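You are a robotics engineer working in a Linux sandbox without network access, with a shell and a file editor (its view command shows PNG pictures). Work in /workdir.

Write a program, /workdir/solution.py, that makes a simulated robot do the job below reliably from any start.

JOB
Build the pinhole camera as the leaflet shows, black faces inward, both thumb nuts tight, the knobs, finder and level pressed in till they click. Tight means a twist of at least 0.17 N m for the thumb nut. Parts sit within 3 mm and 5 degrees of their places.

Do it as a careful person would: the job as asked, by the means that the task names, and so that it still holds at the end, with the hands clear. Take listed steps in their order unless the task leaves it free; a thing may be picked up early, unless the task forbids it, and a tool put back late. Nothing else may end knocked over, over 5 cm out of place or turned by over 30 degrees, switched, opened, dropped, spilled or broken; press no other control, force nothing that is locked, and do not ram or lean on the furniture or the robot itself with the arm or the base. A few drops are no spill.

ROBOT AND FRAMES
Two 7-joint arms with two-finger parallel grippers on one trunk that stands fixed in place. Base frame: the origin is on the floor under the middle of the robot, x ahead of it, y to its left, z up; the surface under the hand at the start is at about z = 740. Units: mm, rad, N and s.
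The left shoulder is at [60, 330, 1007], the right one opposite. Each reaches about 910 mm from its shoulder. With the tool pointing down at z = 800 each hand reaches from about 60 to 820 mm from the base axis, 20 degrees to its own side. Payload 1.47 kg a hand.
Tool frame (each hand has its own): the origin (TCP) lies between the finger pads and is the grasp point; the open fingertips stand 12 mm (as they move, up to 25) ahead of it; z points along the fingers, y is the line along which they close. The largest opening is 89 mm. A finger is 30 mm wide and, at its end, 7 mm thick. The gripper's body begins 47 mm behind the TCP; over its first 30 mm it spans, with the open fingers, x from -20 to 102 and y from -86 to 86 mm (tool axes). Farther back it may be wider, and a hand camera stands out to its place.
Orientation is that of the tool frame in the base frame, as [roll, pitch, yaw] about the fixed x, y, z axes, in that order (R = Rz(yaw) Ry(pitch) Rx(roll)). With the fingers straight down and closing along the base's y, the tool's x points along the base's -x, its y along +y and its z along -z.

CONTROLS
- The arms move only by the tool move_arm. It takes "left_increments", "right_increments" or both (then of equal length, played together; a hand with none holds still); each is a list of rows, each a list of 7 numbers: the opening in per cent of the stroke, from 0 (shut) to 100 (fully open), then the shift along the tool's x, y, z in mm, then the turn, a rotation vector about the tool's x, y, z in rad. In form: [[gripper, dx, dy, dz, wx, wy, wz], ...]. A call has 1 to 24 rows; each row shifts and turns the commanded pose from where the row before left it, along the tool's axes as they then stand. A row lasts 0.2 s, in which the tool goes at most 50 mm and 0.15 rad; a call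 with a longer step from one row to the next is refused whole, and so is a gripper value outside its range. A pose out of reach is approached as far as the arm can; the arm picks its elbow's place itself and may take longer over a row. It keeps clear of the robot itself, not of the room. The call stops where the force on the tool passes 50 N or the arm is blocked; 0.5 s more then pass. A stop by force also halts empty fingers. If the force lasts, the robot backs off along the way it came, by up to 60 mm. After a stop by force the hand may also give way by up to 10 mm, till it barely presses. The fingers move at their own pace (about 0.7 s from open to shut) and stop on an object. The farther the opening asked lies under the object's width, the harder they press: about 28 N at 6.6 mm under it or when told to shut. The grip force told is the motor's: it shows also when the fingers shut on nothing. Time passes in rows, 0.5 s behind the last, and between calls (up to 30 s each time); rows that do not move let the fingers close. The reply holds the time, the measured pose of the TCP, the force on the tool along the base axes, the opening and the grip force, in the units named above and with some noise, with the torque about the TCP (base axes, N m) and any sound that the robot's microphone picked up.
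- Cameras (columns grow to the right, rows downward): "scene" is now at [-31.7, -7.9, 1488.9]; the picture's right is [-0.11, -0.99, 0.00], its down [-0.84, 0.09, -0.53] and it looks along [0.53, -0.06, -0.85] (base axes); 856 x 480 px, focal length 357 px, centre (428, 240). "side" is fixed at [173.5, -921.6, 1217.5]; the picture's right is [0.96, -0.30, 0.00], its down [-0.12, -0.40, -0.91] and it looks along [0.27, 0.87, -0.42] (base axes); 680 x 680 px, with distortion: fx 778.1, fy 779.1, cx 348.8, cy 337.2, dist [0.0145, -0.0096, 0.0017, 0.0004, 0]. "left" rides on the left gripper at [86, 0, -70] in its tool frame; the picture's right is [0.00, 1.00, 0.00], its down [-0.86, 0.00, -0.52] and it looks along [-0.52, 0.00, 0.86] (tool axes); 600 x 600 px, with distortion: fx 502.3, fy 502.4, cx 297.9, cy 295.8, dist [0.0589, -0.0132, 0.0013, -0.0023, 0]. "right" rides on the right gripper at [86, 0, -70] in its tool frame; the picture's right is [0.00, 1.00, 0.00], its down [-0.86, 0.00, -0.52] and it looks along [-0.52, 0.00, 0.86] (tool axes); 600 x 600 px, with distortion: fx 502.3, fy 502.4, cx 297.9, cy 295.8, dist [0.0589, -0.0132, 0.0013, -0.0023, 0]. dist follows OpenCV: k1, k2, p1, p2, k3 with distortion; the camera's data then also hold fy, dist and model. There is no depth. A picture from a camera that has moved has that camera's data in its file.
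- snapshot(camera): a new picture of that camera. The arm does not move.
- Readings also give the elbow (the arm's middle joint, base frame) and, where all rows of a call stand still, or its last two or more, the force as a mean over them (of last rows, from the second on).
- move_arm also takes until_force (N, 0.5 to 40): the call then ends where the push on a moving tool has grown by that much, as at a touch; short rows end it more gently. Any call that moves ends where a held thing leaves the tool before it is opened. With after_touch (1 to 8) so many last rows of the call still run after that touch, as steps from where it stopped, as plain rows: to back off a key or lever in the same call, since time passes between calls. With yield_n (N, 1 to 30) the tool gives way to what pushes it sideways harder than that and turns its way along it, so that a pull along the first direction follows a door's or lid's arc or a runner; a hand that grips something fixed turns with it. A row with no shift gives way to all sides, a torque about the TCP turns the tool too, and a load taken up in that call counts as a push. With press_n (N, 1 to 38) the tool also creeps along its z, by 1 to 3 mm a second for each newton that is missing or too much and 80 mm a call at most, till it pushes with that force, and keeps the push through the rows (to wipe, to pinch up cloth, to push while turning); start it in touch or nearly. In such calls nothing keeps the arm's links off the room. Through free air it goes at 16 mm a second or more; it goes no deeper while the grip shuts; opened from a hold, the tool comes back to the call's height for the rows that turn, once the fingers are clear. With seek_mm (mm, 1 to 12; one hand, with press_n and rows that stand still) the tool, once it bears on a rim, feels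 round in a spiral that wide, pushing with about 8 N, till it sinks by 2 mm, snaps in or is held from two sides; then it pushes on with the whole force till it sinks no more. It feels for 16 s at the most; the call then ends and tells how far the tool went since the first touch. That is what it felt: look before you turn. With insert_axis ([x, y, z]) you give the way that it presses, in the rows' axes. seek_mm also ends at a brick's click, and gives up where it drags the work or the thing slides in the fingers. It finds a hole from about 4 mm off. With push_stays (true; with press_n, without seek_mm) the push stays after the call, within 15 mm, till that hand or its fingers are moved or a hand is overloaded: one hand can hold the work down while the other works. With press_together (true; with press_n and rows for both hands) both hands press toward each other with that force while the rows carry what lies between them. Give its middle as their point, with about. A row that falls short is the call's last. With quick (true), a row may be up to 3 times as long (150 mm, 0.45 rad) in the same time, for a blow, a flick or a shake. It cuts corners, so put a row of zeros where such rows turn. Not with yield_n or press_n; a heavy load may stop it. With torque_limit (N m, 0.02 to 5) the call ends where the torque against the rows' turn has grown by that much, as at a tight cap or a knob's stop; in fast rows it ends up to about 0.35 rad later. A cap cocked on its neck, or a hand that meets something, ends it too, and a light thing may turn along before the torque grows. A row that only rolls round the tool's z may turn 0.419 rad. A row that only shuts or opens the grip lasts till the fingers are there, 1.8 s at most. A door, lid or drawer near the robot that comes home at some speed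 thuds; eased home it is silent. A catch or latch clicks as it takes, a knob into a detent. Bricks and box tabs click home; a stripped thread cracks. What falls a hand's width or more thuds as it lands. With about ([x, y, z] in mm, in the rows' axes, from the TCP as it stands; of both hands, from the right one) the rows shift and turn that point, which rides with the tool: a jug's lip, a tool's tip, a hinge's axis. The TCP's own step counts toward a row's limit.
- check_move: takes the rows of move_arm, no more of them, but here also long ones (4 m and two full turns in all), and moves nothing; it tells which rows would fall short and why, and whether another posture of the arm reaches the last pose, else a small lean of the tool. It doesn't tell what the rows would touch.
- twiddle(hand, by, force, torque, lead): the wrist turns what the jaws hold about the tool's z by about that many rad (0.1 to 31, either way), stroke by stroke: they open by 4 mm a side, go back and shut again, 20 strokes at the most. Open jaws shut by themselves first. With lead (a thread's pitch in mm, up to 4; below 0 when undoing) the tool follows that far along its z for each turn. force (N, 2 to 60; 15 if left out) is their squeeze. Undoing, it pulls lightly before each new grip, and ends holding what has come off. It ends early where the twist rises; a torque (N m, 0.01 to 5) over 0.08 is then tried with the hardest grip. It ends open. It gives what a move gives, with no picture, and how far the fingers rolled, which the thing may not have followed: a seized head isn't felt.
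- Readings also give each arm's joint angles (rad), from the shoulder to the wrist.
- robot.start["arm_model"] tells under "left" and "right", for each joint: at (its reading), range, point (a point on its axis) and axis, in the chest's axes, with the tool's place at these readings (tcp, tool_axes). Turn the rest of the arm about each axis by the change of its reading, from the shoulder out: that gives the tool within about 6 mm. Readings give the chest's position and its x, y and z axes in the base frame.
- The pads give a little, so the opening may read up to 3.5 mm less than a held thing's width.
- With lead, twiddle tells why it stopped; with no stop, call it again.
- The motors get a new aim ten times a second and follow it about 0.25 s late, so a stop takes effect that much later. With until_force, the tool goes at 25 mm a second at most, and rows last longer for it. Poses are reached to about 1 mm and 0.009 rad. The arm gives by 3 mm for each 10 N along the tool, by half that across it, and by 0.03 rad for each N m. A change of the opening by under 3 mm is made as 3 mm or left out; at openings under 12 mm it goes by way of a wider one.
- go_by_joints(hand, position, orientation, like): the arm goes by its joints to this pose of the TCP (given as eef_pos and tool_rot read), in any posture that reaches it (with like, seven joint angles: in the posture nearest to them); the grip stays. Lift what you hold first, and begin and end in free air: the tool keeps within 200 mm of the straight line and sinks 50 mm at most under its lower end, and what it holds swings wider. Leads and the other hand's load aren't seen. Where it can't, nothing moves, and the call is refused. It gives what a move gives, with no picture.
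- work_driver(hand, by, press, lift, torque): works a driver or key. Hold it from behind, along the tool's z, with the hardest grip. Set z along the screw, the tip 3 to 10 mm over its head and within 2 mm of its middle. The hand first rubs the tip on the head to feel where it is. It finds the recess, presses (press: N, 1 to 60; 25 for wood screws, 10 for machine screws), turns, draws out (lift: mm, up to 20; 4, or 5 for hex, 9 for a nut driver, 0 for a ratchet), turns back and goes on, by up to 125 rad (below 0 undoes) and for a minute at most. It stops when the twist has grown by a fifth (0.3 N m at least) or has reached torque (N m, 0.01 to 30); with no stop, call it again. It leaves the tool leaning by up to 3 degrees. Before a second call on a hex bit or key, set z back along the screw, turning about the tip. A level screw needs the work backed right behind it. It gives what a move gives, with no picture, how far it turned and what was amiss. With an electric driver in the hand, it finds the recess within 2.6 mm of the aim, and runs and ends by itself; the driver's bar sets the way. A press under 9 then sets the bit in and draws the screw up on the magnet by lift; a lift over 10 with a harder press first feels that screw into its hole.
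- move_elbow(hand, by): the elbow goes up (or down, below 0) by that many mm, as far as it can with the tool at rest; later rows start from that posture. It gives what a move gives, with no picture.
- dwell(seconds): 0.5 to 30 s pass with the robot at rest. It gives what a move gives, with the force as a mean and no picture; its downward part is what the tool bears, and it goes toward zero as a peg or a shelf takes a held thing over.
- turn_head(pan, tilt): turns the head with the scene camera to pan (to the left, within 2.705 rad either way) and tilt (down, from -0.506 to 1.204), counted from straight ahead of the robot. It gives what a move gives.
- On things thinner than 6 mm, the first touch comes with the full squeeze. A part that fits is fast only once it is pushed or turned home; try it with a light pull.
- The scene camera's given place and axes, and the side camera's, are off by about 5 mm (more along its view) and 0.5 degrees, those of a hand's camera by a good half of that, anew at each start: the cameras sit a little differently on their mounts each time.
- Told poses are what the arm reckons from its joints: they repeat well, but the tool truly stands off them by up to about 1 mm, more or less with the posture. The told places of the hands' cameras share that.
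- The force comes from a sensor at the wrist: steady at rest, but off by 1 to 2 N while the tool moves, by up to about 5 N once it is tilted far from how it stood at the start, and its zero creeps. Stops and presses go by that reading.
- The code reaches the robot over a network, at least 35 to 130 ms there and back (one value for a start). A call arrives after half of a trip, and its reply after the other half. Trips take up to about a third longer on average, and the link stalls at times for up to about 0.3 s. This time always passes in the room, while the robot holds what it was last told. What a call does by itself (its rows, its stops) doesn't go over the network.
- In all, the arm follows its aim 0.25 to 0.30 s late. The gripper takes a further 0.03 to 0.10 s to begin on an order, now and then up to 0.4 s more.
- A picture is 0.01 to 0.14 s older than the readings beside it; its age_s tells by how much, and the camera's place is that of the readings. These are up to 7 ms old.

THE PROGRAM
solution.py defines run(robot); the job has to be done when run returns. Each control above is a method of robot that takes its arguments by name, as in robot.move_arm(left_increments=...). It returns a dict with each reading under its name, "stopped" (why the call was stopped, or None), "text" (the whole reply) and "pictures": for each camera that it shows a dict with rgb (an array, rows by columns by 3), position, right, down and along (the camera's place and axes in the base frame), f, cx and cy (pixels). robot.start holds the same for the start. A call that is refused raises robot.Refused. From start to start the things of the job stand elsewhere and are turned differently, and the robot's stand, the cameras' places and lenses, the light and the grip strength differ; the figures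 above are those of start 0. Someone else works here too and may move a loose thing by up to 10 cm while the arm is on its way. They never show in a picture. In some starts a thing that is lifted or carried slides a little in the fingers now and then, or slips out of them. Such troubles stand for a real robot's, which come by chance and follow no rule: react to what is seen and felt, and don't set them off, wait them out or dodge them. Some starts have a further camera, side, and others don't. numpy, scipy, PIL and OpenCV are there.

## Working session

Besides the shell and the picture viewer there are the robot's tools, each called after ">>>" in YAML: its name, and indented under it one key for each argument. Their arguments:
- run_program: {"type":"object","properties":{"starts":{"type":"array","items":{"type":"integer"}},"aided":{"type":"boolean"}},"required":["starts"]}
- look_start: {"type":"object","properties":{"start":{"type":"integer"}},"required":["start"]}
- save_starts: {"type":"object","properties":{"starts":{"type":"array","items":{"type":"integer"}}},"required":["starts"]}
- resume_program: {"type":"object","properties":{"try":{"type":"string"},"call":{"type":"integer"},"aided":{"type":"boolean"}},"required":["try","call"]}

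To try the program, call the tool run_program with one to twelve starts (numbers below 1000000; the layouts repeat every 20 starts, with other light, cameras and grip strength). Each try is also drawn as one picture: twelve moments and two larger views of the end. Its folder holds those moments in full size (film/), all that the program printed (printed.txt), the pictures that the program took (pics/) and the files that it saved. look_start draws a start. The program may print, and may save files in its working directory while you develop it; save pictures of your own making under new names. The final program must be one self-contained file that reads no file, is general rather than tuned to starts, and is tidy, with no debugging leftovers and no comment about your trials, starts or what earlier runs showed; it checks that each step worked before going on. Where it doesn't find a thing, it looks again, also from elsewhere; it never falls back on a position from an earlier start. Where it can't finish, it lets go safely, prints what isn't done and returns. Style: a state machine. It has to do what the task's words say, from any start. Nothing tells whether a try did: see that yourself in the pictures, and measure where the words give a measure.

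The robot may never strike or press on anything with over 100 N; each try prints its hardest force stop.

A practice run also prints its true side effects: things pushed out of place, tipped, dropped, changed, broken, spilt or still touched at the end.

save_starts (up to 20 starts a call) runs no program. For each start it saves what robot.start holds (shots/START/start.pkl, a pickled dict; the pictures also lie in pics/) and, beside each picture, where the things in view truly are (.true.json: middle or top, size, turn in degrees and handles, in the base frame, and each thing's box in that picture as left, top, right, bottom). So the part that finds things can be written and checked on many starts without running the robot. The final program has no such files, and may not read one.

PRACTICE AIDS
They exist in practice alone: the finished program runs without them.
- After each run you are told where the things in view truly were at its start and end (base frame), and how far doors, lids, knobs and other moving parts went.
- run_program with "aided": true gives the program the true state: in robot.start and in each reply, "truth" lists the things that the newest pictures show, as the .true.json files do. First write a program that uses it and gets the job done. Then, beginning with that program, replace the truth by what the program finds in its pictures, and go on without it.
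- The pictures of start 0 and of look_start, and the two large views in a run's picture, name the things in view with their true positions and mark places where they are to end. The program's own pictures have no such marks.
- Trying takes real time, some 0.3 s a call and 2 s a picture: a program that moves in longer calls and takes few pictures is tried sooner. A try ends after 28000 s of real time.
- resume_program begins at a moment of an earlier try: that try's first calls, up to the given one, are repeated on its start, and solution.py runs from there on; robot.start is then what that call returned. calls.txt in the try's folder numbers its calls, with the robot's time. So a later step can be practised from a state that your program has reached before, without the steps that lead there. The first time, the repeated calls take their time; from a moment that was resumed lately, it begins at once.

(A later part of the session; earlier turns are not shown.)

```bash
cd /workdir/dev; wc -l p*.py colours.py dbg.py; cat p08_bench.py
```

```text
    23 p00_head.py
    65 p01_geom.py
   222 p02_shape.py
   221 p03_parts.py
   227 p04_view.py
   289 p05_find.py
   249 p06_arm.py
    68 p07_route.py
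   217 p08_bench.py
   279 p09_plan.py
   308 p10_cell.py
   562 p11_job.py
    17 pv.py
    43 colours.py
    65 dbg.py
  2855 total
# ---------------------------------------------------------------- what is on the table

LOOSE = ("front panel", "end block", "film roll", "finder", "level", "thumb nut", "knob")
SMALL = ("finder", "level", "thumb nut", "knob")
FOUND, SURE, CLEAR = 0.65, 0.9, 1.15


def level(T):
    """A pose set flat on the table."""
    return pose((T[0, 3], T[1, 3], TABLE), rot((0, 0, yaw_of(T))))


def nearer_way(T, model):
    """A pose, or the same turned end for end, whichever is more like another."""
    return min((T, T @ turn(z=math.pi)), key=lambda way: apart(way, model)[1])


def loaded(holder):
    """A holder together with the parts that are always in it."""
    parts = [(KINDS[name].shape, slot) for name, slot in SLOTS[holder.name] if name not in LOOSE]
    return Kind(holder.name, joined([(holder.shape, np.eye(4))] + parts), "pine")


@functools.lru_cache(maxsize=8)
def assembled(steps, with_base=True):
    """The parts of some steps on their seats, as one shape in the base's frame."""
    parts = [(KINDS[STEPS[step][0]].shape, STEPS[step][1]) for step in steps]
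    return joined([(KINDS["base"].shape, np.eye(4))] * with_base + parts)


def spun_like(kind, T, model):
    """A round part's pose T, spun about its axis to be most like another."""
    if kind.spin:
        return T
    x = T[:3, :3].T @ model[:3, 0]
    return T @ turn(z=math.atan2(x[1], x[0]))


class Thing:
    def __init__(self, kind, T):
        self.kind, self.T, self.slotted = kind, T, False

    @property
    def solid(self):
        return self.kind.shape, self.T

    @property
    def middle(self):
        return apply(self.T, self.kind.shape.middle)


class Bench:
    """The table, the loose things on it and the camera as far as it is built."""

    def __init__(self):
        self.table, self.things, self.clutter, self.built = None, [], [], []
        self.mistakes = []

    @property
    def base(self):
        return self.named("base")[0]

    def build(self, step):
        """Notes that a step is done: from now on its part belongs to the base."""
        self.built.append(step)
        self.base.kind = Kind("base", assembled(tuple(self.built)), "walnut black pine")

    def named(self, *names):
        return [thing for thing in self.things if thing.kind.name in names]

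    def holder_of(self, thing):
        return min(self.named(*SLOTS), key=lambda holder: norm(holder.middle - thing.middle))

    def solids(self, *without):
        return [thing.solid for thing in self.things if thing not in without] + self.clutter

    def floor(self, places, without=()):
        """The height of the table, a holder or the camera's top at places (x, y)."""
        z = np.full(np.shape(places)[:-1], TABLE)
        tops = [(holder.T, holder.kind.shape.boxes[0, 1]) for holder in self.named(*SLOTS) if holder not in without]
        if self.named("base") and self.base not in without:
            closed = any(STEPS[step][0] == "top plate" for step in self.built)
            tops.append((self.base.T, (90, 28, LID) if closed else (90, 40, DECK)))
        for T, top in tops:
            z = z + top[2] * (np.abs((places - T[:2, 3]) @ T[:2, :2]) < top[:2]).all(-1)
        return z

    def read(self, view, *without):
        return Reading(view, self.table, self.solids(*without))

    def finds(self, kind, readings, places, keep=3, without=()):
        """What is found of a kind at places, the best first."""
        found, floor = [], functools.partial(self.floor, without=without)
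        for place in places:
            near = [r for r in readings if r.view.within(r.view.project(place), -kind.shape.radius)]
            if near:
                found.append(best_of([Find(kind, T, near, self.solids(*without), odd=odd)
                                      for T, odd in search(kind, near, place, floor, keep)]))
        distinct = []
        for find in sorted(found, key=lambda find: -find.merit):
            room = np.sort(kind.shape.hi - kind.shape.lo)[1] * 0.7
            if find.merit > FOUND and all(norm(find.middle - other.middle) > room for other in distinct):
                distinct.append(find)
        return distinct

    def add(self, kind, T, readings):
        self.things.append(Thing(kind, T))
        for reading in readings:
            reading.cover(kind.shape, T, grow=1.0)
        return self.things[-1]

    def missing(self, name):
        wanted = sum(part == name for step, (part, _) in enumerate(STEPS) if step not in self.built)
        return (wanted if KINDS[name].jaws else 1) - len(self.named(name))

    def seek(self, name, readings, least=FOUND):
        """Adds the things of a kind that aren't known yet, as far as the readings show them."""
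        kind, count = KINDS[name], self.missing(name)
        if count > 0:
            sought = loaded(kind) if name in SLOTS else kind
            finds = self.finds(sought, readings, seeds(kind, readings, count + 3 + len(self.mistakes), self.floor))
            if kind.jaws:
                finds = [find for find in finds if find.evidence > 0 and margin_in(self.table, find.middle[:2]) > 3]
            for find in finds:
                find.merit -= 0.35 * sum(kind is other and norm(find.middle - place) < 25
                                         for other, place in self.mistakes)
            for find in sorted(finds, key=lambda find: -find.merit)[:count]:
                if find.merit > least:
                    note("seek", name, find.middle, find.T[2, 2], find.merit, find.purity, find.support)  #D
                    thing = self.add(kind, find.T, readings)
                    if name in SLOTS:
                        self.unpack(thing, readings)

    def seek_leaflet(self, readings):
        """Adds the leaflet, which faces the robot, by its outline in the last reading."""
        kind, view = KINDS["leaflet"], readings[-1].view
        tried = [snapped(kind.shape, pose((x, y, TABLE + 1), rot((yaw - QUARTER) * UP) @ kind.rests[0]), view, 160, count=55)
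                 for x, y, _ in seeds(kind, readings, 3, self.floor) for yaw in np.linspace(-0.24, 0.24, 7)]
        finds = [Find(kind, T, readings) for _, T in sorted(tried, key=lambda item: -item[0])[:4]]
        for find in sorted(finds, key=lambda find: -find.merit)[:1]:
            note("seek leaflet", find.T[:3, 3], yaw_of(find.T), find.merit, find.purity, find.support)  #D
            if find.merit > FOUND:
                self.add(kind, find.T, readings)
                self.add(PROP, level(find.T), readings)

    def refind(self, thing, views, thorough):
        """Finds a known thing again in close views; if thorough, however it lies and is turned."""
        kind, shape, others, view = thing.kind, thing.kind.shape, self.solids(thing), views[0]
        readings, near = [self.read(each, thing) for each in views], near_to(others, shape, thing.T)
        middle = thing.middle + nudge(shape, thing.T, readings[0], 8, 9)
        middle = view.on_level(view.project(middle), thing.middle[2])
        finds = [Find(kind, T, readings, others) for T in (thing.T, snap(shape, thing.T, view, 10, near))]
        finds.append(Find(kind, pose(middle - thing.middle) @ thing.T, readings, others, odd=True))
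        if thorough and not thing.slotted:
            finds += self.finds(kind, readings, [middle], 10, (thing,))
        best = best_of(finds)
        if thorough and kind.name in SMALL:
            centre = apply(best.T, shape.centroid)
            best = best_of([best] + [Find(kind, T, readings, others, odd)
                                     for T, odd in search_edges(kind, view, centre, self.floor(centre[:2]), near)])
        if thorough and best.support < 0.75 and not thing.slotted:
            sight = (view.eye - best.middle) / (view.eye - best.middle)[2]
            starts = [finds[-1].T] + [pose(lift * sight) @ best.T for lift in (0, 9, 18)]
            leaning = best_of([Find(kind, T, readings, others, lean=0.2) for T in starts])
            note("leaning", best.support, leaning.support, apart(best.T, leaning.T))  #D
            sunk = leaning.T[2, 3] - shape.lowest(leaning.T[:3, :3]) < TABLE - 2.5
            best = leaning if leaning.support > best.support + 0.12 and not sunk else best
        if thorough and (kind.spin == 1 or abs(best.T[2, 2]) < 0.9 and not kind.ends_alike):
            centre = apply(best.T, shape.centroid)
            about = snap(shape, pose(centre) @ turn(z=math.pi) @ pose(-centre) @ best.T, view, 6, near)
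            best = told_apart(best, Find(kind, about, readings, others), readings, near)
        if thorough and kind.name == "thumb nut" and abs(best.T[2, 2]) > 0.9:
            if any(boss_up(best.T, each) for each in views) != (best.T[2, 2] < 0):
                best = Find(kind, best.T @ shift(z=shape.hi[2]) @ turn(x=math.pi), readings, others)
        self.doubt = best  #D
        sure = best.merit > SURE and best.evidence > 2 or best.support > (0.38 if thing.slotted else 0.7)
        return best if sure else None

    def unpack(self, holder, readings):
        """Adds the parts in a holder's slots."""
        slots = [(KINDS[name], slot) for name, slot in SLOTS[holder.kind.name]]
        holder.T = max((level(holder.T), level(holder.T) @ turn(z=math.pi)), key=lambda T: sum(
            total_score(kind.shape, [T @ slot], readings)[0, 0] for kind, slot in slots))
        for kind, slot in slots:
            find = Find(kind, holder.T @ slot, readings, [holder.solid])
            if kind.name not in LOOSE or find.purity > -0.3 and find.support > 0.45:
                self.add(kind, holder.T @ slot, readings).slotted = True

    def survey(self, views, head, names):
        """Reads pictures from above, and one from the head, for the leaflet and the kinds named."""
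        readings = [Reading(view) for view in views + [head]]
        if self.table is None:
            self.table = table_outline(readings)
        for reading in readings:
            reading.keep_to(self.table)
            for shape, T in self.solids():
                reading.cover(shape, T, grow=1.0)
        self.seek_leaflet(readings)
        for name in names:
            if name == SMALL[0] and not self.clutter:
                self.mark_clutter(readings)
            known = len(self.things)
            self.seek(name, readings[:-1])
            for thing in self.things[known:]:
                readings[-1].cover(*thing.solid, grow=10.0)

    def mark_clutter(self, readings):
        for reading in readings:
            for place, radius in clutter_in(reading):
                if all(shape.distance(apply(inv(T), (*place, TABLE + 5))[None])[0] > 25
                       for shape, T in self.solids()):
                    shape = Shape([cyl(2 * min(radius, 60), (0, 100), "print")], step=30)
                    self.clutter.append((shape, shift(*place, TABLE)))
        for reading, solid in itertools.product(readings, self.clutter):
            reading.cover(*solid)
```

```bash
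cd /workdir/dev; cat p05_find.py
```

```text
# ---------------------------------------------------------------- finding things by colour

#COLOURS
LEVELS, STRAY, VOID = 64, 0.4, -1


def hues(linear, mat):
    """Log ratios of red and blue to green, and log brightness, all against the mat's colour."""
    logs = np.log(linear / mat + 0.05)
    return np.stack([logs[..., 0] - logs[..., 1], logs[..., 2] - logs[..., 1], logs[..., 1]], -1)


def mat_colour(rgb):
    pixels = LINEAR[rgb[::4, ::4]].reshape(-1, 3)
    r, g, b = pixels.T
    green = (g > 1.25 * r) & (g > 1.05 * b) & (g > 0.02)
    return np.median(pixels[green], 0) if green.sum() > 200 else np.array([0.10, 0.17, 0.11])


class Reading:
    """A view read by its colours, against a backdrop of the table and the things already known."""

    def __init__(self, view, table=None, solids=()):
        self.view = view
        r, g, b = (view.rgb.astype(np.int32) * LEVELS >> 8).transpose(2, 0, 1)
        cells = (r * LEVELS + g) * LEVELS + b
        present = np.bincount(cells.ravel(), minlength=LEVELS ** 3) > 0
        self.cells = (np.cumsum(present) - 1).astype(np.uint16)[cells]
        colours = (np.column_stack(np.unravel_index(np.flatnonzero(present), (LEVELS,) * 3)) + 0.5) / LEVELS
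        features = hues(colours ** 2.2, mat_colour(view.rgb))[:, None]
        self.odds = np.zeros((len(colours), len(PAINT)), np.float32)
        for name, blobs in COLOURS.items():
            share, middle, spread = np.hsplit(np.array(blobs), (1, 4))
            density = np.exp(-0.5 * (((features - middle) / spread) ** 2).sum(2)) / spread.prod(1)
            self.odds[:, PAINT[name]] = density @ share[:, 0] / STRAY
        rows, columns = np.mgrid[0:view.size[1]:2, 0:view.size[0]:2]
        self.rays = view.rays(np.stack([columns, rows], -1)).astype(np.float32)
        self.depth = (TABLE - view.eye[2]) / np.minimum(self.rays[..., 2], -1e-3)
        self.ground = (view.eye[:2] + self.rays[..., :2] * self.depth[..., None]).astype(np.float32)
        self.paint = np.zeros(self.depth.shape, np.int8)
        for shape, T in view.blinds:
            self.cover(shape, T, VOID)
        if table is not None:
            self.keep_to(table)
        for shape, T in solids:
            self.cover(shape, T)

    def keep_to(self, table):
        self.paint[(self.paint == PAINT["mat"]) & (margin_in(table, self.ground) < 0)] = VOID

    def cover(self, shape, T, paint=None, grow=0.0):
        """Adds a solid to the backdrop."""
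        corners = apply(T, list(itertools.product(*zip(shape.lo - grow, shape.hi + grow))))
        pixels = np.clip(self.view.project(corners) / 2, -4, 1e4)
        (u0, v0), (u1, v1) = np.maximum(pixels.min(0) - 3, 0).astype(int), pixels.max(0).astype(int) + 5
        for top in range(v0, min(v1, len(self.rays)), 40):
            window = np.s_[top:min(top + 40, v1), u0:u1]
            rays = self.rays[window]
            if rays.size:
                far, paints = shape.cast(apply(inv(T), self.view.eye), rays.reshape(-1, 3) @ T[:3, :3], grow)
                far, paints = far.reshape(rays.shape[:2]), paints.reshape(rays.shape[:2])
                nearer = far < self.depth[window]
                self.depth[window][nearer] = far[nearer]
                paints = np.where(paints == PAINT["print"], VOID, paints)
                self.paint[window][nearer] = paints[nearer] if paint is None else paint

    def _gain(self, cells, paint, behind):
        own, other = self.odds[cells, paint], self.odds[cells, behind]
        return (own - other - 0.5) / (own + other + 1)

    def gains(self, paints):
        """At half size, how much better than the backdrop one of paints explains each pixel."""
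        gain = np.max([self._gain(self.cells[::2, ::2], paint, self.paint) for paint in paints], 0)
        return np.where(self.paint == VOID, 0, gain).astype(np.float32)

    def unexplained(self):
        return (self.odds[self.cells[::2, ::2], self.paint] < 0.3) & (self.paint == PAINT["mat"])

    def vote(self, shape, A, B):
        """In pixels, how much better the colours bear out pose B of a shape than A, where the two differ."""
        corners = self.view.project(np.vstack([apply(T, shape.points) for T in (A, B)]))
        (u0, v0), (u1, v1) = np.clip([corners.min(0) - 3, corners.max(0) + 3], 0, self.view.size - 1).astype(int)
        v, u = np.mgrid[v0:v1 + 1, u0:u1 + 1]
        rays, behind, paints = self.view.rays(np.stack([u, v], -1)).reshape(-1, 3), self.paint[v // 2, u // 2], []
        for T in (A, B):
            far, paint = (a.reshape(u.shape) for a in shape.cast(apply(inv(T), self.view.eye), rays @ T[:3, :3]))
            paints.append(np.where(far < self.depth[v // 2, u // 2], paint, behind))
        differ = (paints[0] != paints[1]) & (behind != VOID)
        differ = cv2.morphologyEx(differ.astype(np.uint8), cv2.MORPH_OPEN, np.ones((4, 4), np.uint8)) > 0
        first, second = (self.odds[self.cells[v, u], paint][differ] for paint in paints)
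        return float(((second - first) / (first + second + 1)).sum())

    def score(self, shape, poses, thin=1, swell=1.0):
        """For each pose of a shape: the gain summed over its picture, and that picture's area.
        Steel counts only where it faces up: elsewhere it mirrors what lies around it."""
        view = self.view
        P, N, paints = (column[::thin] for column in shape.skin)
        P = shape.middle + swell * (P - shape.middle)
        local = inv(view.T) @ poses
        C = (local[:, :3, :3] @ P.T + local[:, :3, 3:]).astype(np.float32)
        eyes = -(local[:, :3, 3:].transpose(0, 2, 1) @ local[:, :3, :3])[:, 0]
        facing = (eyes @ N.T - (N * P).sum(1)) * thin * swell ** 2
        owner, point = np.nonzero((facing > 0) & (C[:, 2] > 20))
        x, y, z = C[owner, :, point].T
        pixels = np.rint(np.stack(view.bend(x / z, y / z), -1) * view.focal + view.centre).astype(int)
        inside = view.within(pixels, 0)
        u, v = np.clip(pixels, 0, view.size - 1).T
        behind = self.paint[v // 2, u // 2]
        counts = inside & (behind != VOID) & (behind != paints[point]) & (z < self.depth[v // 2, u // 2] + 6)
        counts &= (paints[point] != PAINT["steel"]) | ((poses[:, 2, :3] @ unit(N).T)[owner, point] > 0.5)
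        area = counts * facing[owner, point] * view.focal.prod() / z ** 3
        gain = self._gain(self.cells[v, u], paints[point], behind)
        return np.array([np.bincount(owner, weights, len(poses)) for weights in (gain * area, area)])


def margin_in(outline, points):
    """How far inside a convex outline points lie."""
    sides = unit(np.roll(outline, -1, 0) - outline)
    inward = np.column_stack([-sides[:, 1], sides[:, 0]]).astype(np.float32)
    return (points @ inward.T - (outline * inward).sum(1).astype(np.float32)).min(-1)


def table_outline(readings):
    """The convex outline of the mat that the readings show."""
    points = []
    for reading in readings:
        mat = (reading.odds[reading.cells[::2, ::2], PAINT["mat"]] > 20) & (reading.paint != VOID)
        mat = cv2.morphologyEx(mat.astype(np.uint8), cv2.MORPH_OPEN, np.ones((5, 5), np.uint8))
        points.append(reading.ground[(mat > 0) & (np.abs(reading.ground) < 1500).all(2)])
    hull = cv2.convexHull(np.vstack(points))
    return cv2.approxPolyDP(hull, 6, True)[:, 0].astype(float)


def seeds(kind, readings, count, floor):
    """The likeliest places for a kind's middle, by its tints."""
    found = []
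    size = np.sort(kind.shape.hi - kind.shape.lo)
    height = kind.shape.lowest(kind.rests[0]) + kind.rests[0][2] @ kind.shape.middle
    for reading in readings:
        scale = reading.view.focal[0] / 2 / np.median(reading.depth)
        sigma = max(0.8, 0.2 * math.sqrt(size[1] * size[2]) * scale)
        small = min(1.0, 3 / sigma)
        gain = cv2.resize(np.maximum(reading.gains(kind.tints), -0.15), None, fx=small, fy=small,
                          interpolation=cv2.INTER_AREA)
        gain = cv2.GaussianBlur(gain, (0, 0), sigma * small)
        wide = int(3 * sigma * small) | 1
        rows, columns = np.nonzero((gain >= cv2.dilate(gain, np.ones((wide, wide), np.uint8))) & (gain > 0.04))
        pixels = (np.column_stack([columns, rows]) + 0.5) * 2 / small - 1
        cells = tuple(np.minimum(pixels, reading.view.size - 1).T[::-1].astype(int) // 2)
        behind = reading.view.eye + reading.rays[cells] * reading.depth[cells][:, None]
        under = np.minimum(floor(behind[:, :2]), behind[:, 2] + 8)
        found += zip(gain[rows, columns], reading.view.on_level(pixels, np.maximum(under, TABLE) + height))
    chosen = []
    for _, place in sorted(found, key=lambda item: -item[0]):
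        if len(chosen) < count and all(norm(place - other) > 0.7 * size[1] for other in chosen):
            chosen.append(place)
    return chosen


def total_score(shape, poses, readings, thin=1, swell=1.0):
    return sum(reading.score(shape, np.asarray(poses), thin, swell) for reading in readings)


def nudge(shape, T, reading, span=16.0, count=17):
    """The shift across the line of sight that lays a shape best on its colours."""
    steps = np.linspace(-span, span, count)
    grid = np.array(list(itertools.product(steps, steps))) @ reading.view.T[:3, :2].T
    return grid[reading.score(shape, np.array([pose(d) @ T for d in grid]))[0].argmax()]


def search(kind, readings, place, floor, keep):
    """The poses at rest about a place that explain the colours best, each with its oddness."""
    shape, turns, states, rests = kind.shape, [], [], []
    for number, rest in enumerate(kind.rests):
        on_end = abs(rest[2, 2]) > 0.99
        count = 1 if kind.spin == 0 and on_end else 16
        turns.append(pose((0, 0, shape.lowest(rest) + rest[2] @ shape.middle), rest) @ pose(-shape.middle))
        for k in range(count // 2 if kind.spin == 2 and on_end else count):
            states.append((place[0], place[1], 2 * math.pi * k / count))
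            rests.append(number)
    turns, states, rests = np.array(turns), np.array(states), np.array(rests)

    def poses(states, turns):
        T = np.tile(np.eye(4), states.shape[:-1] + (1, 1))
        T[..., 0, 0] = T[..., 1, 1] = np.cos(states[..., 2])
        T[..., 1, 0], T[..., 0, 1] = np.sin(states[..., 2]), -np.sin(states[..., 2])
        T[..., :2, 3], T[..., 2, 3] = states[..., :2], floor(states[..., :2])
        return T @ turns

    moves = np.vstack([np.zeros(3), np.eye(3), -np.eye(3)]) * (0.22 * shape.radius, 0.22 * shape.radius, 0.25)
    for sweep in range(14):
        axes = poses(states, np.eye(4))[:, :3, :3]
        trials = states[:, None] + 0.79 ** sweep * moves @ axes.transpose(0, 2, 1)
        gain = total_score(shape, poses(trials, turns[rests, None]).reshape(-1, 4, 4), readings,
                           5 if sweep < 4 else 3 if sweep < 9 else 1)[0].reshape(len(states), -1)
        states, gain = trials[np.arange(len(states)), gain.argmax(1)], gain.max(1)
        firsts, others = [], []
        for k in np.argsort(0.15 * (rests >= kind.usual) * np.abs(gain) - gain):
            kin = [j for j in firsts + others if rests[j] == rests[k]]
            if all(abs(wrap(states[k, 2] - states[j, 2])) > 0.15 for j in kin):
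                (firsts if len(kin) < keep // 5 else others).append(k)
        chosen = (firsts + others)[:max(keep, int(len(states) * 0.75))]
        states, rests = states[chosen], rests[chosen]
    return list(zip(poses(states, turns[rests]), rests >= kind.usual))[:keep]


def search_edges(kind, view, place, floor, others):
    """The poses at rest, about the line of sight to a place, that lie best on the edges."""
    shape = kind.shape
    for number, rest in enumerate(kind.rests):
        centre = view.on_level(view.project(place), floor + shape.lowest(rest) + rest[2] @ shape.centroid)
        yaws = np.arange(1 if kind.spin == 0 and abs(rest[2, 2]) > 0.99 else 24) * math.pi / 12
        tried = [snapped(shape, pose(centre, rot(yaw * UP) @ rest) @ pose(-shape.centroid), view, 5, others, count=17)
                 for yaw in yaws]
        for _, T in sorted(tried, key=lambda item: -item[0])[:4]:
            yield T, number >= kind.usual


class Find:
    """A pose for a kind, refined on the edges, with how well the pictures bear it out."""

    def __init__(self, kind, T, readings, others=(), odd=False, lean=0.002):
        shape, views = kind.shape, [reading.view for reading in readings]
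        loose = max(3.0, 0.05 * shape.radius)
        self.kind, self.odd = kind, odd
        self.T, self.support, self.evidence = fit(
            shape, T, views, (loose, loose, 0.01 + 20 * lean, lean, lean, 2 * loose / shape.radius),
            others=near_to(others, shape, T), reaches=COARSE if loose > 4 else COARSE[1:])
        self.middle = apply(self.T, shape.middle)
        self.gain, self.area = total_score(shape, [self.T], readings)[:, 0]
        gain, area = total_score(shape, [self.T], readings, swell=1.35)[:, 0]
        self.purity = self.gain / max(self.area, 30)
        self.halo = (gain - self.gain) / max(area - self.area, 30)
        self.merit = self.purity + self.support - 0.6 * max(self.halo + 0.4, 0)


def near_to(solids, shape, T, within=90.0):
    middle = apply(T, shape.middle)
    return [(other, U) for other, U in solids
            if other.distance(apply(inv(U), middle)[None])[0] < shape.radius + within]


def best_of(finds):
    """Of several readings of one thing, that which explains most."""
    area, evidence = max(find.area for find in finds) + 1, max(max(find.evidence for find in finds), 5)
    return max(finds, key=lambda find: find.gain / area + find.support + 0.25 * find.evidence / evidence
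               - 0.1 * find.odd)


def told_apart(first, second, readings, others):
    """Of two finds that look much alike, that whose own edges and colours, which the other lacks, are seen."""
    if abs(first.merit - second.merit) > 0.25:
        return best_of([first, second])
    reach, width = (3, 1.5) if first.kind.spin else (4, 7.0)
    finds, shares = (first, second), [0.0, 0.0]
    for reading in readings:
        tracks = [Track(reading.view, find.kind.shape, find.T, others, reach) for find in finds]
        for k in (0, 1) if all(len(track.P) for track in tracks) else ():
            own = np.linalg.norm(tracks[k].pixels[:, None] - tracks[1 - k].pixels, axis=2).min(1) > reach + 2
            shares[k] += (tracks[k].match(finds[k].T, width)[2][own] - 0.3).sum()
    votes = sum(reading.vote(first.kind.shape, first.T, second.T) for reading in readings)
    note("told apart", shares, second.support - first.support, votes)  #D
    lead = shares[1] - shares[0] + 100 * (second.support - first.support) + votes / 25
    return second if lead > 0 else first


def boss_up(T, view):
    """Whether a thumb nut that lies flat shows the shade of its boss on its upper face."""
    face = [[(r * math.cos(a), r * math.sin(a), 14 if T[2, 2] > 0 else 3.3) for r in np.arange(4, 11, 0.5)]
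            for a in np.arange(48) * math.pi / 24]
    tones = cv2.remap(view.rgb[..., :2].mean(2), view.project(apply(T, face)).astype(np.float32), None, cv2.INTER_LINEAR)
    tones = sum(np.roll(tones, k, 0) for k in range(7)) + 1
    banks = np.minimum(np.maximum.accumulate(tones, 1), np.maximum.accumulate(tones[:, ::-1], 1)[:, ::-1])
    return (tones / banks).min() < 0.8


def clutter_in(reading):
    """Round stand-ins for the large things in a picture that nothing known explains."""
    cell, corner = 4.0, np.array([0.0, -1000.0])
    rows, columns = np.mgrid[0:300, 0:500]
    ground = np.dstack([corner[0] + cell * rows, corner[1] + cell * columns, np.full(rows.shape, TABLE)])
    seen = cv2.remap(reading.unexplained().astype(np.uint8),
                     (reading.view.project(ground) / 2).astype(np.float32), None, cv2.INTER_NEAREST)
    large = cv2.morphologyEx(seen, cv2.MORPH_OPEN, cv2.getStructuringElement(cv2.MORPH_ELLIPSE, (11, 11)))
    for outline in cv2.findContours(large, cv2.RETR_EXTERNAL, cv2.CHAIN_APPROX_SIMPLE)[0]:
        (column, row), radius = cv2.minEnclosingCircle(outline)
        yield corner + cell * np.array([row, column]), cell * radius
```

```bash
cd /workdir/dev; cat p11_job.py | head -300
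```

```text
# ---------------------------------------------------------------- the job as a state machine

CLICKS = ("knob", "level", "finder")
EASY, TRIES, PATIENCE = 6.5, 12, 9
NUT_TWIST, NUT_LEAD, NUT_START = 0.24, 0.8, 6.8


def next_aim(tried):
    """The likeliest offset of a hole that was missed at the offsets tried (tool's x, y)."""
    cells = np.array(grid(np.arange(-4, 4.1, 0.25), np.arange(-3, 3.1, 0.25)))
    belief = (1 + ((cells / (1.0, 0.6)) ** 2).sum(1)) ** -2
    for miss in tried:
        belief *= 1 - 0.92 * np.exp(-(((cells - miss) / 0.6) ** 2).sum(1) ** 2)
    near = np.linalg.norm(cells[:, None] - cells, axis=2) < 0.55
    return cells[(near @ belief).argmax()]


class Job(Cell):
    """Each state is a method that does its work and returns the next state.

    step is the leaflet's step at hand, thing the part for it and plan the way to take it. target
    is where the part is to go: its seat (in the base's frame), or the table when staging.
    fast tells that the part was heard or felt to go home, and slack lists the steps whose nuts
    are run down but not tight yet.
    """

    def __init__(self, robot):
        super().__init__(robot)
        self.overview, self.head = [], None
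        self.step = self.thing = self.plan = self.seat = self.target = self.last_seen = self.idle = None
        self.staging = self.fast = False
        self.tried, self.slack, self.shunned = [], [], set()
        self.troubles = self.stagings = self.restarts = self.presses = 0

    @property
    def arm(self):
        return self.plan.arm

    @property
    def kind(self):
        return KINDS[STEPS[self.step][0]]

    def run(self, state):
        while state:
            note("==", state.__name__)  #D
            try:
                state = state()
            except (Trouble, self.robot.Refused) as trouble:
                print(f"{state.__name__}: {trouble}")
                note("TROUBLE", state.__name__, trouble)  #D
                self.troubles += 1
                state = self.recover if self.troubles < PATIENCE + 4 else None

    # Finding out how things stand

    def survey(self):
        """Pictures of the whole table, and a first look for the base."""
        order = sorted(self.arms, key=lambda arm: -arm.side * arm.T[1, 3])
        self.overview, self.bench = [], Bench()
        for arm in order:
            self.park(arm)
            self.overview.append((arm, arm.look()))
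        for arm in order:
            middle = (490 + 60 * (-1) ** self.troubles * min(self.troubles, 1), arm.side * 120, TABLE)
            if self.travel(arm, arm.viewpoint(middle, 540 - 25 * self.troubles, -arm.side * 0.2)):
                self.overview.append((arm, arm.look()))
            self.park(arm)
        self.head = self.head_view()
        self.bench.survey([view for _, view in self.overview], self.head, ("tray", "rack", "base"))
        if self.bench.missing("base"):
            raise Trouble("the base isn't found")
        return self.set_up

    def set_up(self):
        """Calibrates both hands on the base and reads the table with them."""
        for arm in self.arms:
            self.calibrate(arm)
        for arm, view in self.overview:
            view.T = view.tool @ arm.mount
        self.bench.things = [self.bench.base]
        self.bench.survey([view for _, view in self.overview], self.head, ("tray", "rack") + LOOSE)
        self.look_for(LOOSE)
        self.surveyed = True
        return self.choose

    def choose(self):
        """Takes up the leaflet's next step, with the nearest part for it."""
        todo = [step for step in range(len(STEPS)) if step not in self.bench.built]
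        if self.slack and STEPS[todo[0]][0] != "thumb nut":
            if self.step < todo[0]: self.step = todo[0]; checkpoint(self); self.step -= 1  #D
            return self.tighten
        if not todo:
            return self.finish
        if todo[0] != self.step:
            self.step, self.shunned, self.last_seen = todo[0], set(), None
            self.troubles = self.stagings = self.restarts = 0
            checkpoint(self)  #D
        seat = (self.bench.base.T @ STEPS[self.step][1])[:3, 3]
        things = self.bench.named(self.kind.name)
        if not things or self.last_seen is not None:
            return self.search
        self.thing = min(things, key=lambda thing: norm(thing.middle - seat))
        return self.make_plan if self.thing.slotted and self.kind.spin != 1 and not self.troubles else self.inspect

    def search(self):
        """Looks for a part whose place isn't known, first where it was last seen."""
        first, self.last_seen = self.last_seen, None
        self.look_for([self.kind.name], first)
        if not self.bench.named(self.kind.name):
            raise Trouble(f"no {self.kind.name} is found")
        return self.choose

    def inspect(self):
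        """A close look at the part, to tell how it lies."""
        thing, views, find = self.thing, [], None
        if thing.slotted and self.troubles:
            self.locate_holder(thing)
        for leans in ((0.4, 0.6, 0.15), (0.6, 0.8, 0.3)):
            view = self.handiest_view(thing.middle, 190 + thing.kind.shape.radius, leans, None, (thing,), views)
            if view:
                views.append(view)
                find = self.bench.refind(thing, views, True)
                show("inspect", views[-1], find, thing)  #D
            if find and find.merit > 1.4 and find.support > 0.68:
                break
        if find:
            thing.T = find.T
            return self.make_plan
        if self.troubles or not thing.slotted:
            self.bench.things.remove(thing)
            self.bench.mistakes.append((thing.kind, thing.middle))
            self.last_seen = thing.middle
        raise Trouble(f"the {thing.kind.name} isn't where it was seen")

    # Taking a part

    def make_plan(self):
        """Chooses hand and grasp: straight to the seat, or else by way of the table."""
        kind, bench = self.kind, self.bench
        solids, seat = bench.solids(self.thing), bench.base.T @ STEPS[self.step][1]
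        picks = Sites(alike(kind, self.thing.T), solids)
        seats = Sites([seat @ likeness for likeness in kind.likenesses()], solids, kind.fall,
                      steepest=0.04 if kind.name == "thumb nut" else STEEPEST)
        costs = {arm: 0.4 * arm.parked for arm in self.arms}
        plan = direct = self.first_possible(plans(kind, picks, seats, costs))
        if self.stagings < 5 and (direct is None or direct.cost > EASY):
            limit = direct.cost - 2.5 if direct else np.inf
            stands = leading_on(kind, stages(kind, kind.stands, bench, solids), [seats], costs, limit)
            plan = self.first_possible(plans(kind, picks, stands, costs)) or direct
            for rest in rests_from(kind, self.thing.T)[::-1]:
                if plan is None:
                    stops = leading_on(kind, stages(kind, [rest], bench, solids), [seats, stands], costs)
                    plan = self.first_possible(plans(kind, picks, stops, costs))
            plan = plan or self.first_possible(handovers(kind, picks, seats, costs))
            if plan is None and not self.stagings:
                stops = stages(kind, rests_from(kind, self.thing.T), bench, solids)
                plan = self.first_possible(plans(kind, picks, stops, costs))
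        if FORCE(self): plan = self.first_possible(handovers(kind, picks, seats, costs)) or plan  #D
        if plan is None:
            self.shunned = set()
            raise Trouble(f"no way to take the {kind.name}")
        self.adopt(plan, plan is not direct)
        note("plan", kind.name, "STAGE" * self.staging, plan.arm.hand, plan.cost, "tip", apply(plan.grasp.G, (0, 0, tip_at(plan.grasp.width))), "tilts", tilts(plan.pick.tool) * 57.3, tilts(plan.place.tool) * 57.3, "gap", plan.pick.gap, "early", plan.place.early)  #D
        return self.approach

    def adopt(self, plan, staging):
        self.plan, self.staging, self.target = plan, staging, plan.place.part
        self.seat = inv(self.bench.base.T) @ plan.place.part

    def first_possible(self, candidates):
        """The first of some plans that the arm can go through, by the robot's own word."""
        refused = set()
        for plan in candidates:
            if plan.sort not in self.shunned | refused:
                if self.within_reach(plan):
                    return plan
                refused.add(plan.sort)
                if len(refused) == 10:
                    break
        return None

    def approach(self):
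        """Goes to the part with the fingers just wide enough, and looks at it once more."""
        arm, pick, thing = self.arm, self.plan.pick, self.thing
        arm.grip = 100 * pick.gap / STROKE
        if not self.travel(arm, pick.tool @ shift(z=-BACK_OFF)) or not arm.reaches([pick.tool]):
            self.shunned.add(self.plan.sort)
            return self.make_plan
        view = arm.look()
        find = self.bench.refind(thing, [view], False)
        show("approach", view, find, thing)  #D
        if not find:
            raise Trouble(f"the {self.kind.name} isn't seen before the fingers")
        found = spun_like(self.kind, find.T, thing.T)
        change, thing.T = found @ inv(thing.T), found
        far, angle = apart(change @ pick.part, pick.part)
        if far > 7 or angle > 0.15:
            raise Trouble(f"the {self.kind.name} doesn't lie as it did")
        pick.part, pick.tool = change @ pick.part, change @ pick.tool
        return self.grip

    def shut(self, arm, plan):
        """Shuts the fingers, which must stop at the width of the part."""
        width = plan.grasp.width
        arm.set_gap(0)
        note("gap", arm.gap, width, arm.force)  #D
        if not -min(3.0, 0.6 * width) < arm.gap - width < 1.5:
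            arm.set_gap(plan.pick.gap)
            self.shunned.add(plan.sort)
            raise Trouble("the grip missed")
        arm.load_width = min(arm.gap, width)

    def grip(self):
        arm, pick, grasp = self.arm, self.plan.pick, self.plan.grasp
        arm.follow(backed(pick.tool, BACK_OFF - 5))
        if not arm.follow([pick.tool], until_force=8) and apart(arm.T, pick.tool)[0] > 2:
            self.shunned.add(self.plan.sort)
            raise Trouble("the fingers met something")
        arm.settle(pick.tool, (0, 0, 15))
        self.shut(arm, self.plan)
        miss = inv(arm.T) @ pick.tool
        arm.load = self.kind.shape, pose(miss[:3, 3] * (1, 0, 1), rot(rotvec(miss) * (0, 1, 0))) @ inv(grasp.G)
        self.bench.things = [thing for thing in self.bench.things if thing is not self.thing]
        if not arm.follow([cleared(arm.aim, arm.balls(), self.obstacles())], stride=16) and arm.stopped:
            raise Trouble(f"the {self.kind.name} can't be lifted")
        return self.hand_over if self.plan.then else self.carry

    def hand_over(self):
        """Gives the part to the other hand, which takes it in the way that the seat needs."""
        giver, plan = self.arm, self.plan.then
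        taker, shape = plan.arm, self.kind.shape
        self.shunned.add(self.plan.sort)
        if not self.travel(giver, self.plan.place.tool):
            raise Trouble(f"no way to carry the {self.kind.name}")
        self.measure_load(giver, giver.look())
        part, taker.grip = giver.T @ giver.load[1], 100 * plan.pick.gap / STROKE
        tool, hand = part @ plan.grasp.G, (hand_shape(round(giver.gap)), giver.T)
        if not (self.move(taker, tool @ shift(z=-70), [hand, (shape, part)]) and taker.reaches([tool])
                and taker.follow(backed(tool, 25, 0), stride=15, until_force=5)):
            raise Trouble("the hands don't get together")
        taker.settle(tool, PINCH)
        show("handover", taker.look(), [(shape, part)])  #D
        self.shut(taker, plan)
        taker.load, giver.load = (shape, inv(plan.grasp.G)), None
        giver.set_gap(self.plan.place.gap)
        giver.follow(backed(giver.aim, 70), stride=15)
        self.adopt(plan, False)
        self.park(giver, [(hand_shape(round(taker.gap)), taker.T), (shape, part)])
        return self.carry

    # Setting it in place

    def over_target(self, height):
        """The tool's pose that holds the part so high over where it is to go."""
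        return raised(self.target @ inv(self.arm.load[1]), height)

    def foot(self):
        """The middle of the held part's lower end in the tool frame."""
        shape = self.kind.shape
        return apply(inv(self.over_target(0)), self.target[:3, 3] - shape.lowest(self.target[:3, :3]) * UP)

    def height(self):
        return self.arm.T[2, 3] - self.over_target(0)[2, 3]

    def offset(self):
        """How far the part's foot is from over its place, across and along the jaws."""
        return self.sideways() @ (apply(self.arm.T, self.foot()) - apply(self.over_target(0), self.foot()))

    def sideways(self):
        across = unit(self.arm.T[:3, 1] * (1, 1, 0))
        return np.array([cross(across, UP), across])

    def sight(self, doubt=False):
        """Measures the part in the fingers and the camera under it in one picture."""
        arm = self.arm
        view = arm.look()
        if doubt:
            self.measure_load(arm, view)
        else:
            arm.load = arm.load[0], self.fit_load(arm, view, arm.load[1])[0]
        held = [(arm.load[0], view.tool @ arm.load[1])]
        if not self.staging:
            if not self.locate_base(view, held) and doubt:
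                self.find_base(arm)
            self.target = self.locate_host(view, self.kind.hosts, held) @ self.seat
        show("sight", view, held + [self.bench.base.solid])  #D

    def carry(self):
        """Brings the part over its place, which may have moved meanwhile."""
        arm = self.arm
        for _ in range(4):
            if not self.travel(arm, cleared(self.over_target(0), arm.balls(), self.obstacles())):
                self.shunned.add(self.plan.sort)
                raise Trouble(f"no way to carry the {self.kind.name}")
            self.sight(True)
            if norm(self.offset()) < 20:
                return self.set_down if self.staging else self.align
        raise Trouble("the camera isn't made out")

    def set_down(self):
```

```bash
cd /workdir/dev; cat p11_job.py | tail -n +301
```

```text
        """Stands the part on the table, to be taken again in another way."""
        arm = self.arm
        arm.follow([self.over_target(self.height()), self.over_target(14)], stride=20)
        arm.settle(self.over_target(14), within=3)
        self.lower(-5, 3)
        self.thing, self.stagings = Thing(self.kind, self.target), self.stagings + 1
        self.shunned = set()
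        self.let_go()
        self.bench.things.append(self.thing)
        return self.inspect

    def align(self):
        arm, hover = self.arm, self.kind.entry[0] + 4
        if self.kind.name == "thumb nut":
            self.spin(-2.4)
        arm.follow([self.over_target(self.height()), self.over_target(min(self.height(), hover + 10))], stride=20)
        arm.follow([self.over_target(hover)], rest=1, until_force=5)
        for _ in range(3):
            self.sight()
            goal = self.over_target(hover)
            far = apart(goal, arm.T)[0]
            if far > 15:
                return self.carry
            arm.settle(goal, self.foot())
            if far < 2.5:
                break
        self.tried, self.idle, self.fast, self.rig.clicked = [], arm.force, False, False
        note("aligned", self.offset(), rotvec(inv(self.target) @ arm.T @ arm.load[1]) * 57.3)  #D
        return self.insert

    def lower(self, end, force=6):
        """Lowers the part to a height over its place, slowly where it meets something."""
        arm, path = self.arm, []
        start = height = self.height()
        while height > end:
            slow = any(-2 < height - mark < 5 for mark in (*self.kind.entry, 0))
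            height = max(height - (1.4 if slow else 4), end)
            path.append(raised(arm.aim, height - start))
        if path:
            arm.follow(path, until_force=force)
        note("lowered", self.height(), self.offset(), arm.force)  #D
        return self.height()

    def insert(self):
        early = self.plan.place.early
        height = self.lower(early or -2)
        if self.kind.name == "thumb nut":
            return self.unjam if height > NUT_START else self.start_thread
        if self.kind.name in CLICKS:
            return self.unjam if height > self.kind.entry[0] - 2.4 else self.release
        return self.unjam if height > max(early + 1.2, 4) else self.release

    def unjam(self):
        """Lifts a part that has met a rim and tries again, with a new look or a little aside."""
        arm, height = self.arm, self.height()
        if len(self.tried) == TRIES:
            raise Trouble(f"the {self.kind.name} sticks {height:.1f} mm over its seat")
        mark = min(self.kind.entry, key=lambda mark: abs(mark - height))
        if abs(mark - height) > 5 and (self.tried or self.kind.name == "top plate"):
            return self.draw_out
        if 1.5 < abs(mark - height) < 5:
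            arm.load, height = (arm.load[0], inv(arm.T) @ raised(arm.T @ arm.load[1], mark - height)), mark
        touched = arm.T
        arm.follow([raised(arm.aim, 3)], rest=1)
        if len(self.tried) % 4 == 0:
            self.sight(height > self.kind.entry[0] - 3)
        self.tried.append(self.offset() + self.sideways() @ (apply(touched, self.foot()) - apply(arm.T, self.foot())))
        aside = next_aim(self.tried)
        arm.settle(pose(aside @ self.sideways()) @ self.over_target(height + 3), self.foot())
        note("retry", len(self.tried), "missed", self.tried[-1], "aim", aside)  #D
        return self.insert

    def draw_out(self):
        """Draws out a part that sticks half way, and may have tilted in the fingers, for a new start."""
        arm = self.arm
        self.restarts += 1
        if self.restarts % 4 == 0:
            raise Trouble(f"the {self.kind.name} sticks half way")
        arm.follow([raised(arm.aim, self.kind.entry[0] + 12 - self.height())], stride=6)
        return self.carry

    def let_go(self):
        arm = self.arm
        arm.load = None
        arm.set_gap(self.plan.place.gap)
        arm.follow(backed(arm.aim, 30), stride=10)
        arm.grip = max(arm.grip, 60)
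        arm.follow([raised(arm.aim, 25)], rest=1)

    def release(self):
        arm = self.arm
        self.plan.place.tool = arm.T
        self.let_go()
        self.presses = 0
        return self.press if self.kind.name in CLICKS else self.verify

    # Fastening and checking it

    def spin(self, wrist, **options):
        """Turns the part in the fingers about its own axis till the wrist stands at an angle."""
        arm, start = self.arm, self.arm.aim
        axis = pose(apply(start, self.foot()))
        angles = np.linspace(0, arm.chain.sense * arm.q[6] - wrist, 19)
        done = arm.follow([axis @ turn(z=angle) @ inv(axis) @ start for angle in angles], **options)
        self.target = spun_like(self.kind, self.target, arm.T @ arm.load[1])
        self.seat = inv(self.bench.base.T) @ self.target
        return done

    def start_thread(self):
        """Turns the nut on as far as the wrist goes; a light pull then tells whether it has caught."""
        arm = self.arm
        arm.follow([raised(arm.aim, -1)])
        self.spin(2.6, torque_limit=0.1)
        note("on", self.height(), arm.force, arm.q[6])  #D
        for _ in range(5):
            arm.follow([raised(arm.aim, 1)], rest=2)
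            note("pull", self.height(), arm.force - self.idle)  #D
            if arm.force[2] < self.idle[2] - 1.5:
                arm.follow([raised(arm.aim, -1)])
                return self.run_down
        return self.draw_out

    def run_down(self):
        """Takes the nut by its very middle and spins it down its post till it meets the top plate."""
        arm = self.arm
        middle = apply(arm.T, self.foot())
        arm.load = None
        arm.set_gap(33)
        arm.settle(pose(middle + (3 + tip_at(25)) * UP, rot((yaw_of(arm.T) + math.pi) * UP) @ DOWN))
        for _ in range(4):
            reply = arm.call("twiddle", hand=arm.hand, by=20.0, force=15, torque=0.06, lead=NUT_LEAD)
            if reply["stopped"]:
                break
        self.plan.place.gap, self.fast = arm.gap, "torque" in (reply["stopped"] or "")
        return self.release

    def tighten(self):
        """One hand holds the camera down by one nut while the other turns the other nut tight."""
        bench, step = self.bench, self.slack[0]
        seat = STEPS[step][1]
        near, far = (apply(bench.base.T, seat[:3, 3] * (k, 1, 1)) for k in (1, -1))
        arms = sorted(self.arms, key=lambda arm: arm.side * (far - near)[1])
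        for arm, helper, needed in ((*arms, True), (*arms[::-1], True), (*arms, False), (*arms[::-1], False)):
            over = self.plumb(arm, near + (4 + tip_at(25)) * UP, 40)
            arm.grip = 100 * 40 / STROKE
            if self.travel(arm, raised(over, 35)) and (self.hold_down(helper, far + 14 * UP, over) or not needed):
                break
        else:
            raise Trouble("no way to the thumb nut")
        if not self.locate_base(arm.look()):
            raise Trouble("the camera isn't made out")
        over = pose(apply(bench.base.T, seat[:3, 3]) - near) @ over
        if not arm.follow([raised(over, 30), over], until_force=8):
            raise Trouble("the fingers met something")
        arm.settle(over)
        reply = arm.call("twiddle", hand=arm.hand, by=8.0, force=30, torque=NUT_TWIST, lead=NUT_LEAD / 8)
        for each in (arm, helper):
            each.follow([raised(each.aim, 40 * (not each.parked))], stride=15)
        if "torque" not in (reply["stopped"] or ""):
            raise Trouble("the thumb nut isn't tight yet")
        self.slack.remove(step)
        return self.choose

    def press(self):
        """Presses the part home with the shut fingertips."""
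        arm, shape = self.arm, self.kind.shape
        tool, arm.grip = self.plumb(arm, self.target[:3, 3] + (shape.hi[2] + tip_at(0)) * UP, 0), 0.0
        self.bench.things.append(Thing(self.kind, raised(self.target, min(self.kind.entry[0], 15))))
        moved = self.travel(arm, raised(tool, 24))
        self.bench.things.pop()
        if not moved:
            raise Trouble(f"no way to press the {self.kind.name}")
        self.presses += 1
        arm.follow([raised(tool, lift) for lift in (19, 15, 12, 9, 6, 4, 2, 0, -2, -4)], until_force=4)
        note("touch", arm.T[2, 3] - tool[2, 3])  #D
        if arm.stopped and arm.T[2, 3] - tool[2, 3] < 8:
            arm.play([[0.0] * 7] * 8, press_n=23 + 5 * self.presses if self.kind.name in CLICKS else 8)
        note("pressed", arm.T[2, 3] - tool[2, 3], arm.force)  #D
        self.fast = self.rig.clicked
        arm.follow([raised(tool, 25)], stride=10)
        arm.grip = 60
        arm.follow([raised(tool, 55)], rest=1)
        return self.verify

    def verify(self):
        """Looks whether the part sits on its seat, if need be from a second side."""
        bench, shape, view = self.bench, self.kind.shape, self.arm.look()
        pressed = self.kind.name not in CLICKS or self.presses > 1
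        for second in (False, True):
            if second:
                top = self.target[:3, 3] + shape.hi[2] * UP
                view = self.view_of(self.arm, top, 190, (0.6, 0.4), None, (bench.base,), [view]) or view
            self.locate_base(view, [(shape, self.target)])
            seat = bench.base.T @ self.seat
            T, share, count = fit(shape, seat, [view], (0.5, 0.5, 2, 0.005, 0.005, 0.01), about=seat[:3, 3],
                                  others=[bench.base.solid], reaches=COARSE[1:])
            note("verify", (inv(seat) @ T)[:3, 3], rotvec(inv(seat) @ T) * 57.3, share, count)  #D
            show("verify", view, [(shape, T), bench.base.solid])  #D
            if self.fast or pressed and share > 0.42 and apart(seat, T)[0] < 2.7:
                bench.build(self.step)
                self.slack += [self.step] * (self.kind.name == "thumb nut")
                return self.choose
        if self.presses < 1 + (self.kind.name in CLICKS) and self.kind.name != "thumb nut":
            return self.press
        if self.kind.name != "thumb nut" and self.restarts < 3:
            return self.retake
        self.last_seen = seat[:3, 3]
        raise Trouble(f"the {self.kind.name} isn't seen on its seat")

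    def retake(self):
        """Takes a part that hasn't gone home up again, just where it was let go."""
        arm, plan = self.arm, self.plan
        self.restarts += 1
        plan.pick = Site(plan.place.tool @ inv(plan.grasp.G), plan.place.tool, plan.place.gap, 0.0)
        arm.grip = 100 * plan.pick.gap / STROKE
        if not self.travel(arm, plan.pick.tool @ shift(z=-BACK_OFF)):
            raise Trouble(f"no way back to the {self.kind.name}")
        return self.grip

    # When something has gone wrong, and at the end

    def recover(self):
        """Frees the hands and takes the step up anew, or gives up."""
        if self.plan and self.bench.missing(self.kind.name) > 0 and self.last_seen is None:
            self.last_seen = self.arm.T[:3, 3]
        for arm in self.arms:
            if arm.load:
                self.put_down(arm)
            elif not arm.parked:
                self.withdraw(arm)
        if self.troubles >= PATIENCE:
            return self.finish
        return self.choose if self.surveyed else self.survey

    def put_down(self, arm):
        """Sets the part in the fingers on a free spot of the table, or else where it was taken."""
        kind, plan = self.kind, self.plan
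        arm.follow([cleared(arm.aim, arm.balls(), self.obstacles())], stride=10)
        stops = stages(kind, rests_from(kind, plan.pick.part), self.bench, self.bench.solids())
        with contextlib.suppress(Trouble):
            for plan.place in filter(None, (stops.best(arm, plan.grasp)[1], plan.pick)):
                self.target = plan.place.part
                if self.travel(arm, self.over_target(25)):
                    break
        if arm.load:
            self.lower(-5, 3)
        self.last_seen = arm.T[:3, 3]
        self.let_go()

    def finish(self):
        """Takes both hands clear and says what is left to do."""
        left = [name for step, (name, _) in enumerate(STEPS) if step not in self.bench.built]
        left += ["tightening a thumb nut"] * len(self.slack)
        print("Not done: " + ", ".join(left) if left else "The camera is built.")
        self.troubles = 2 * PATIENCE
        for arm in self.arms:
            self.park(arm)


def run(robot):
    job = Job(robot)
    job.run(job.survey)
```

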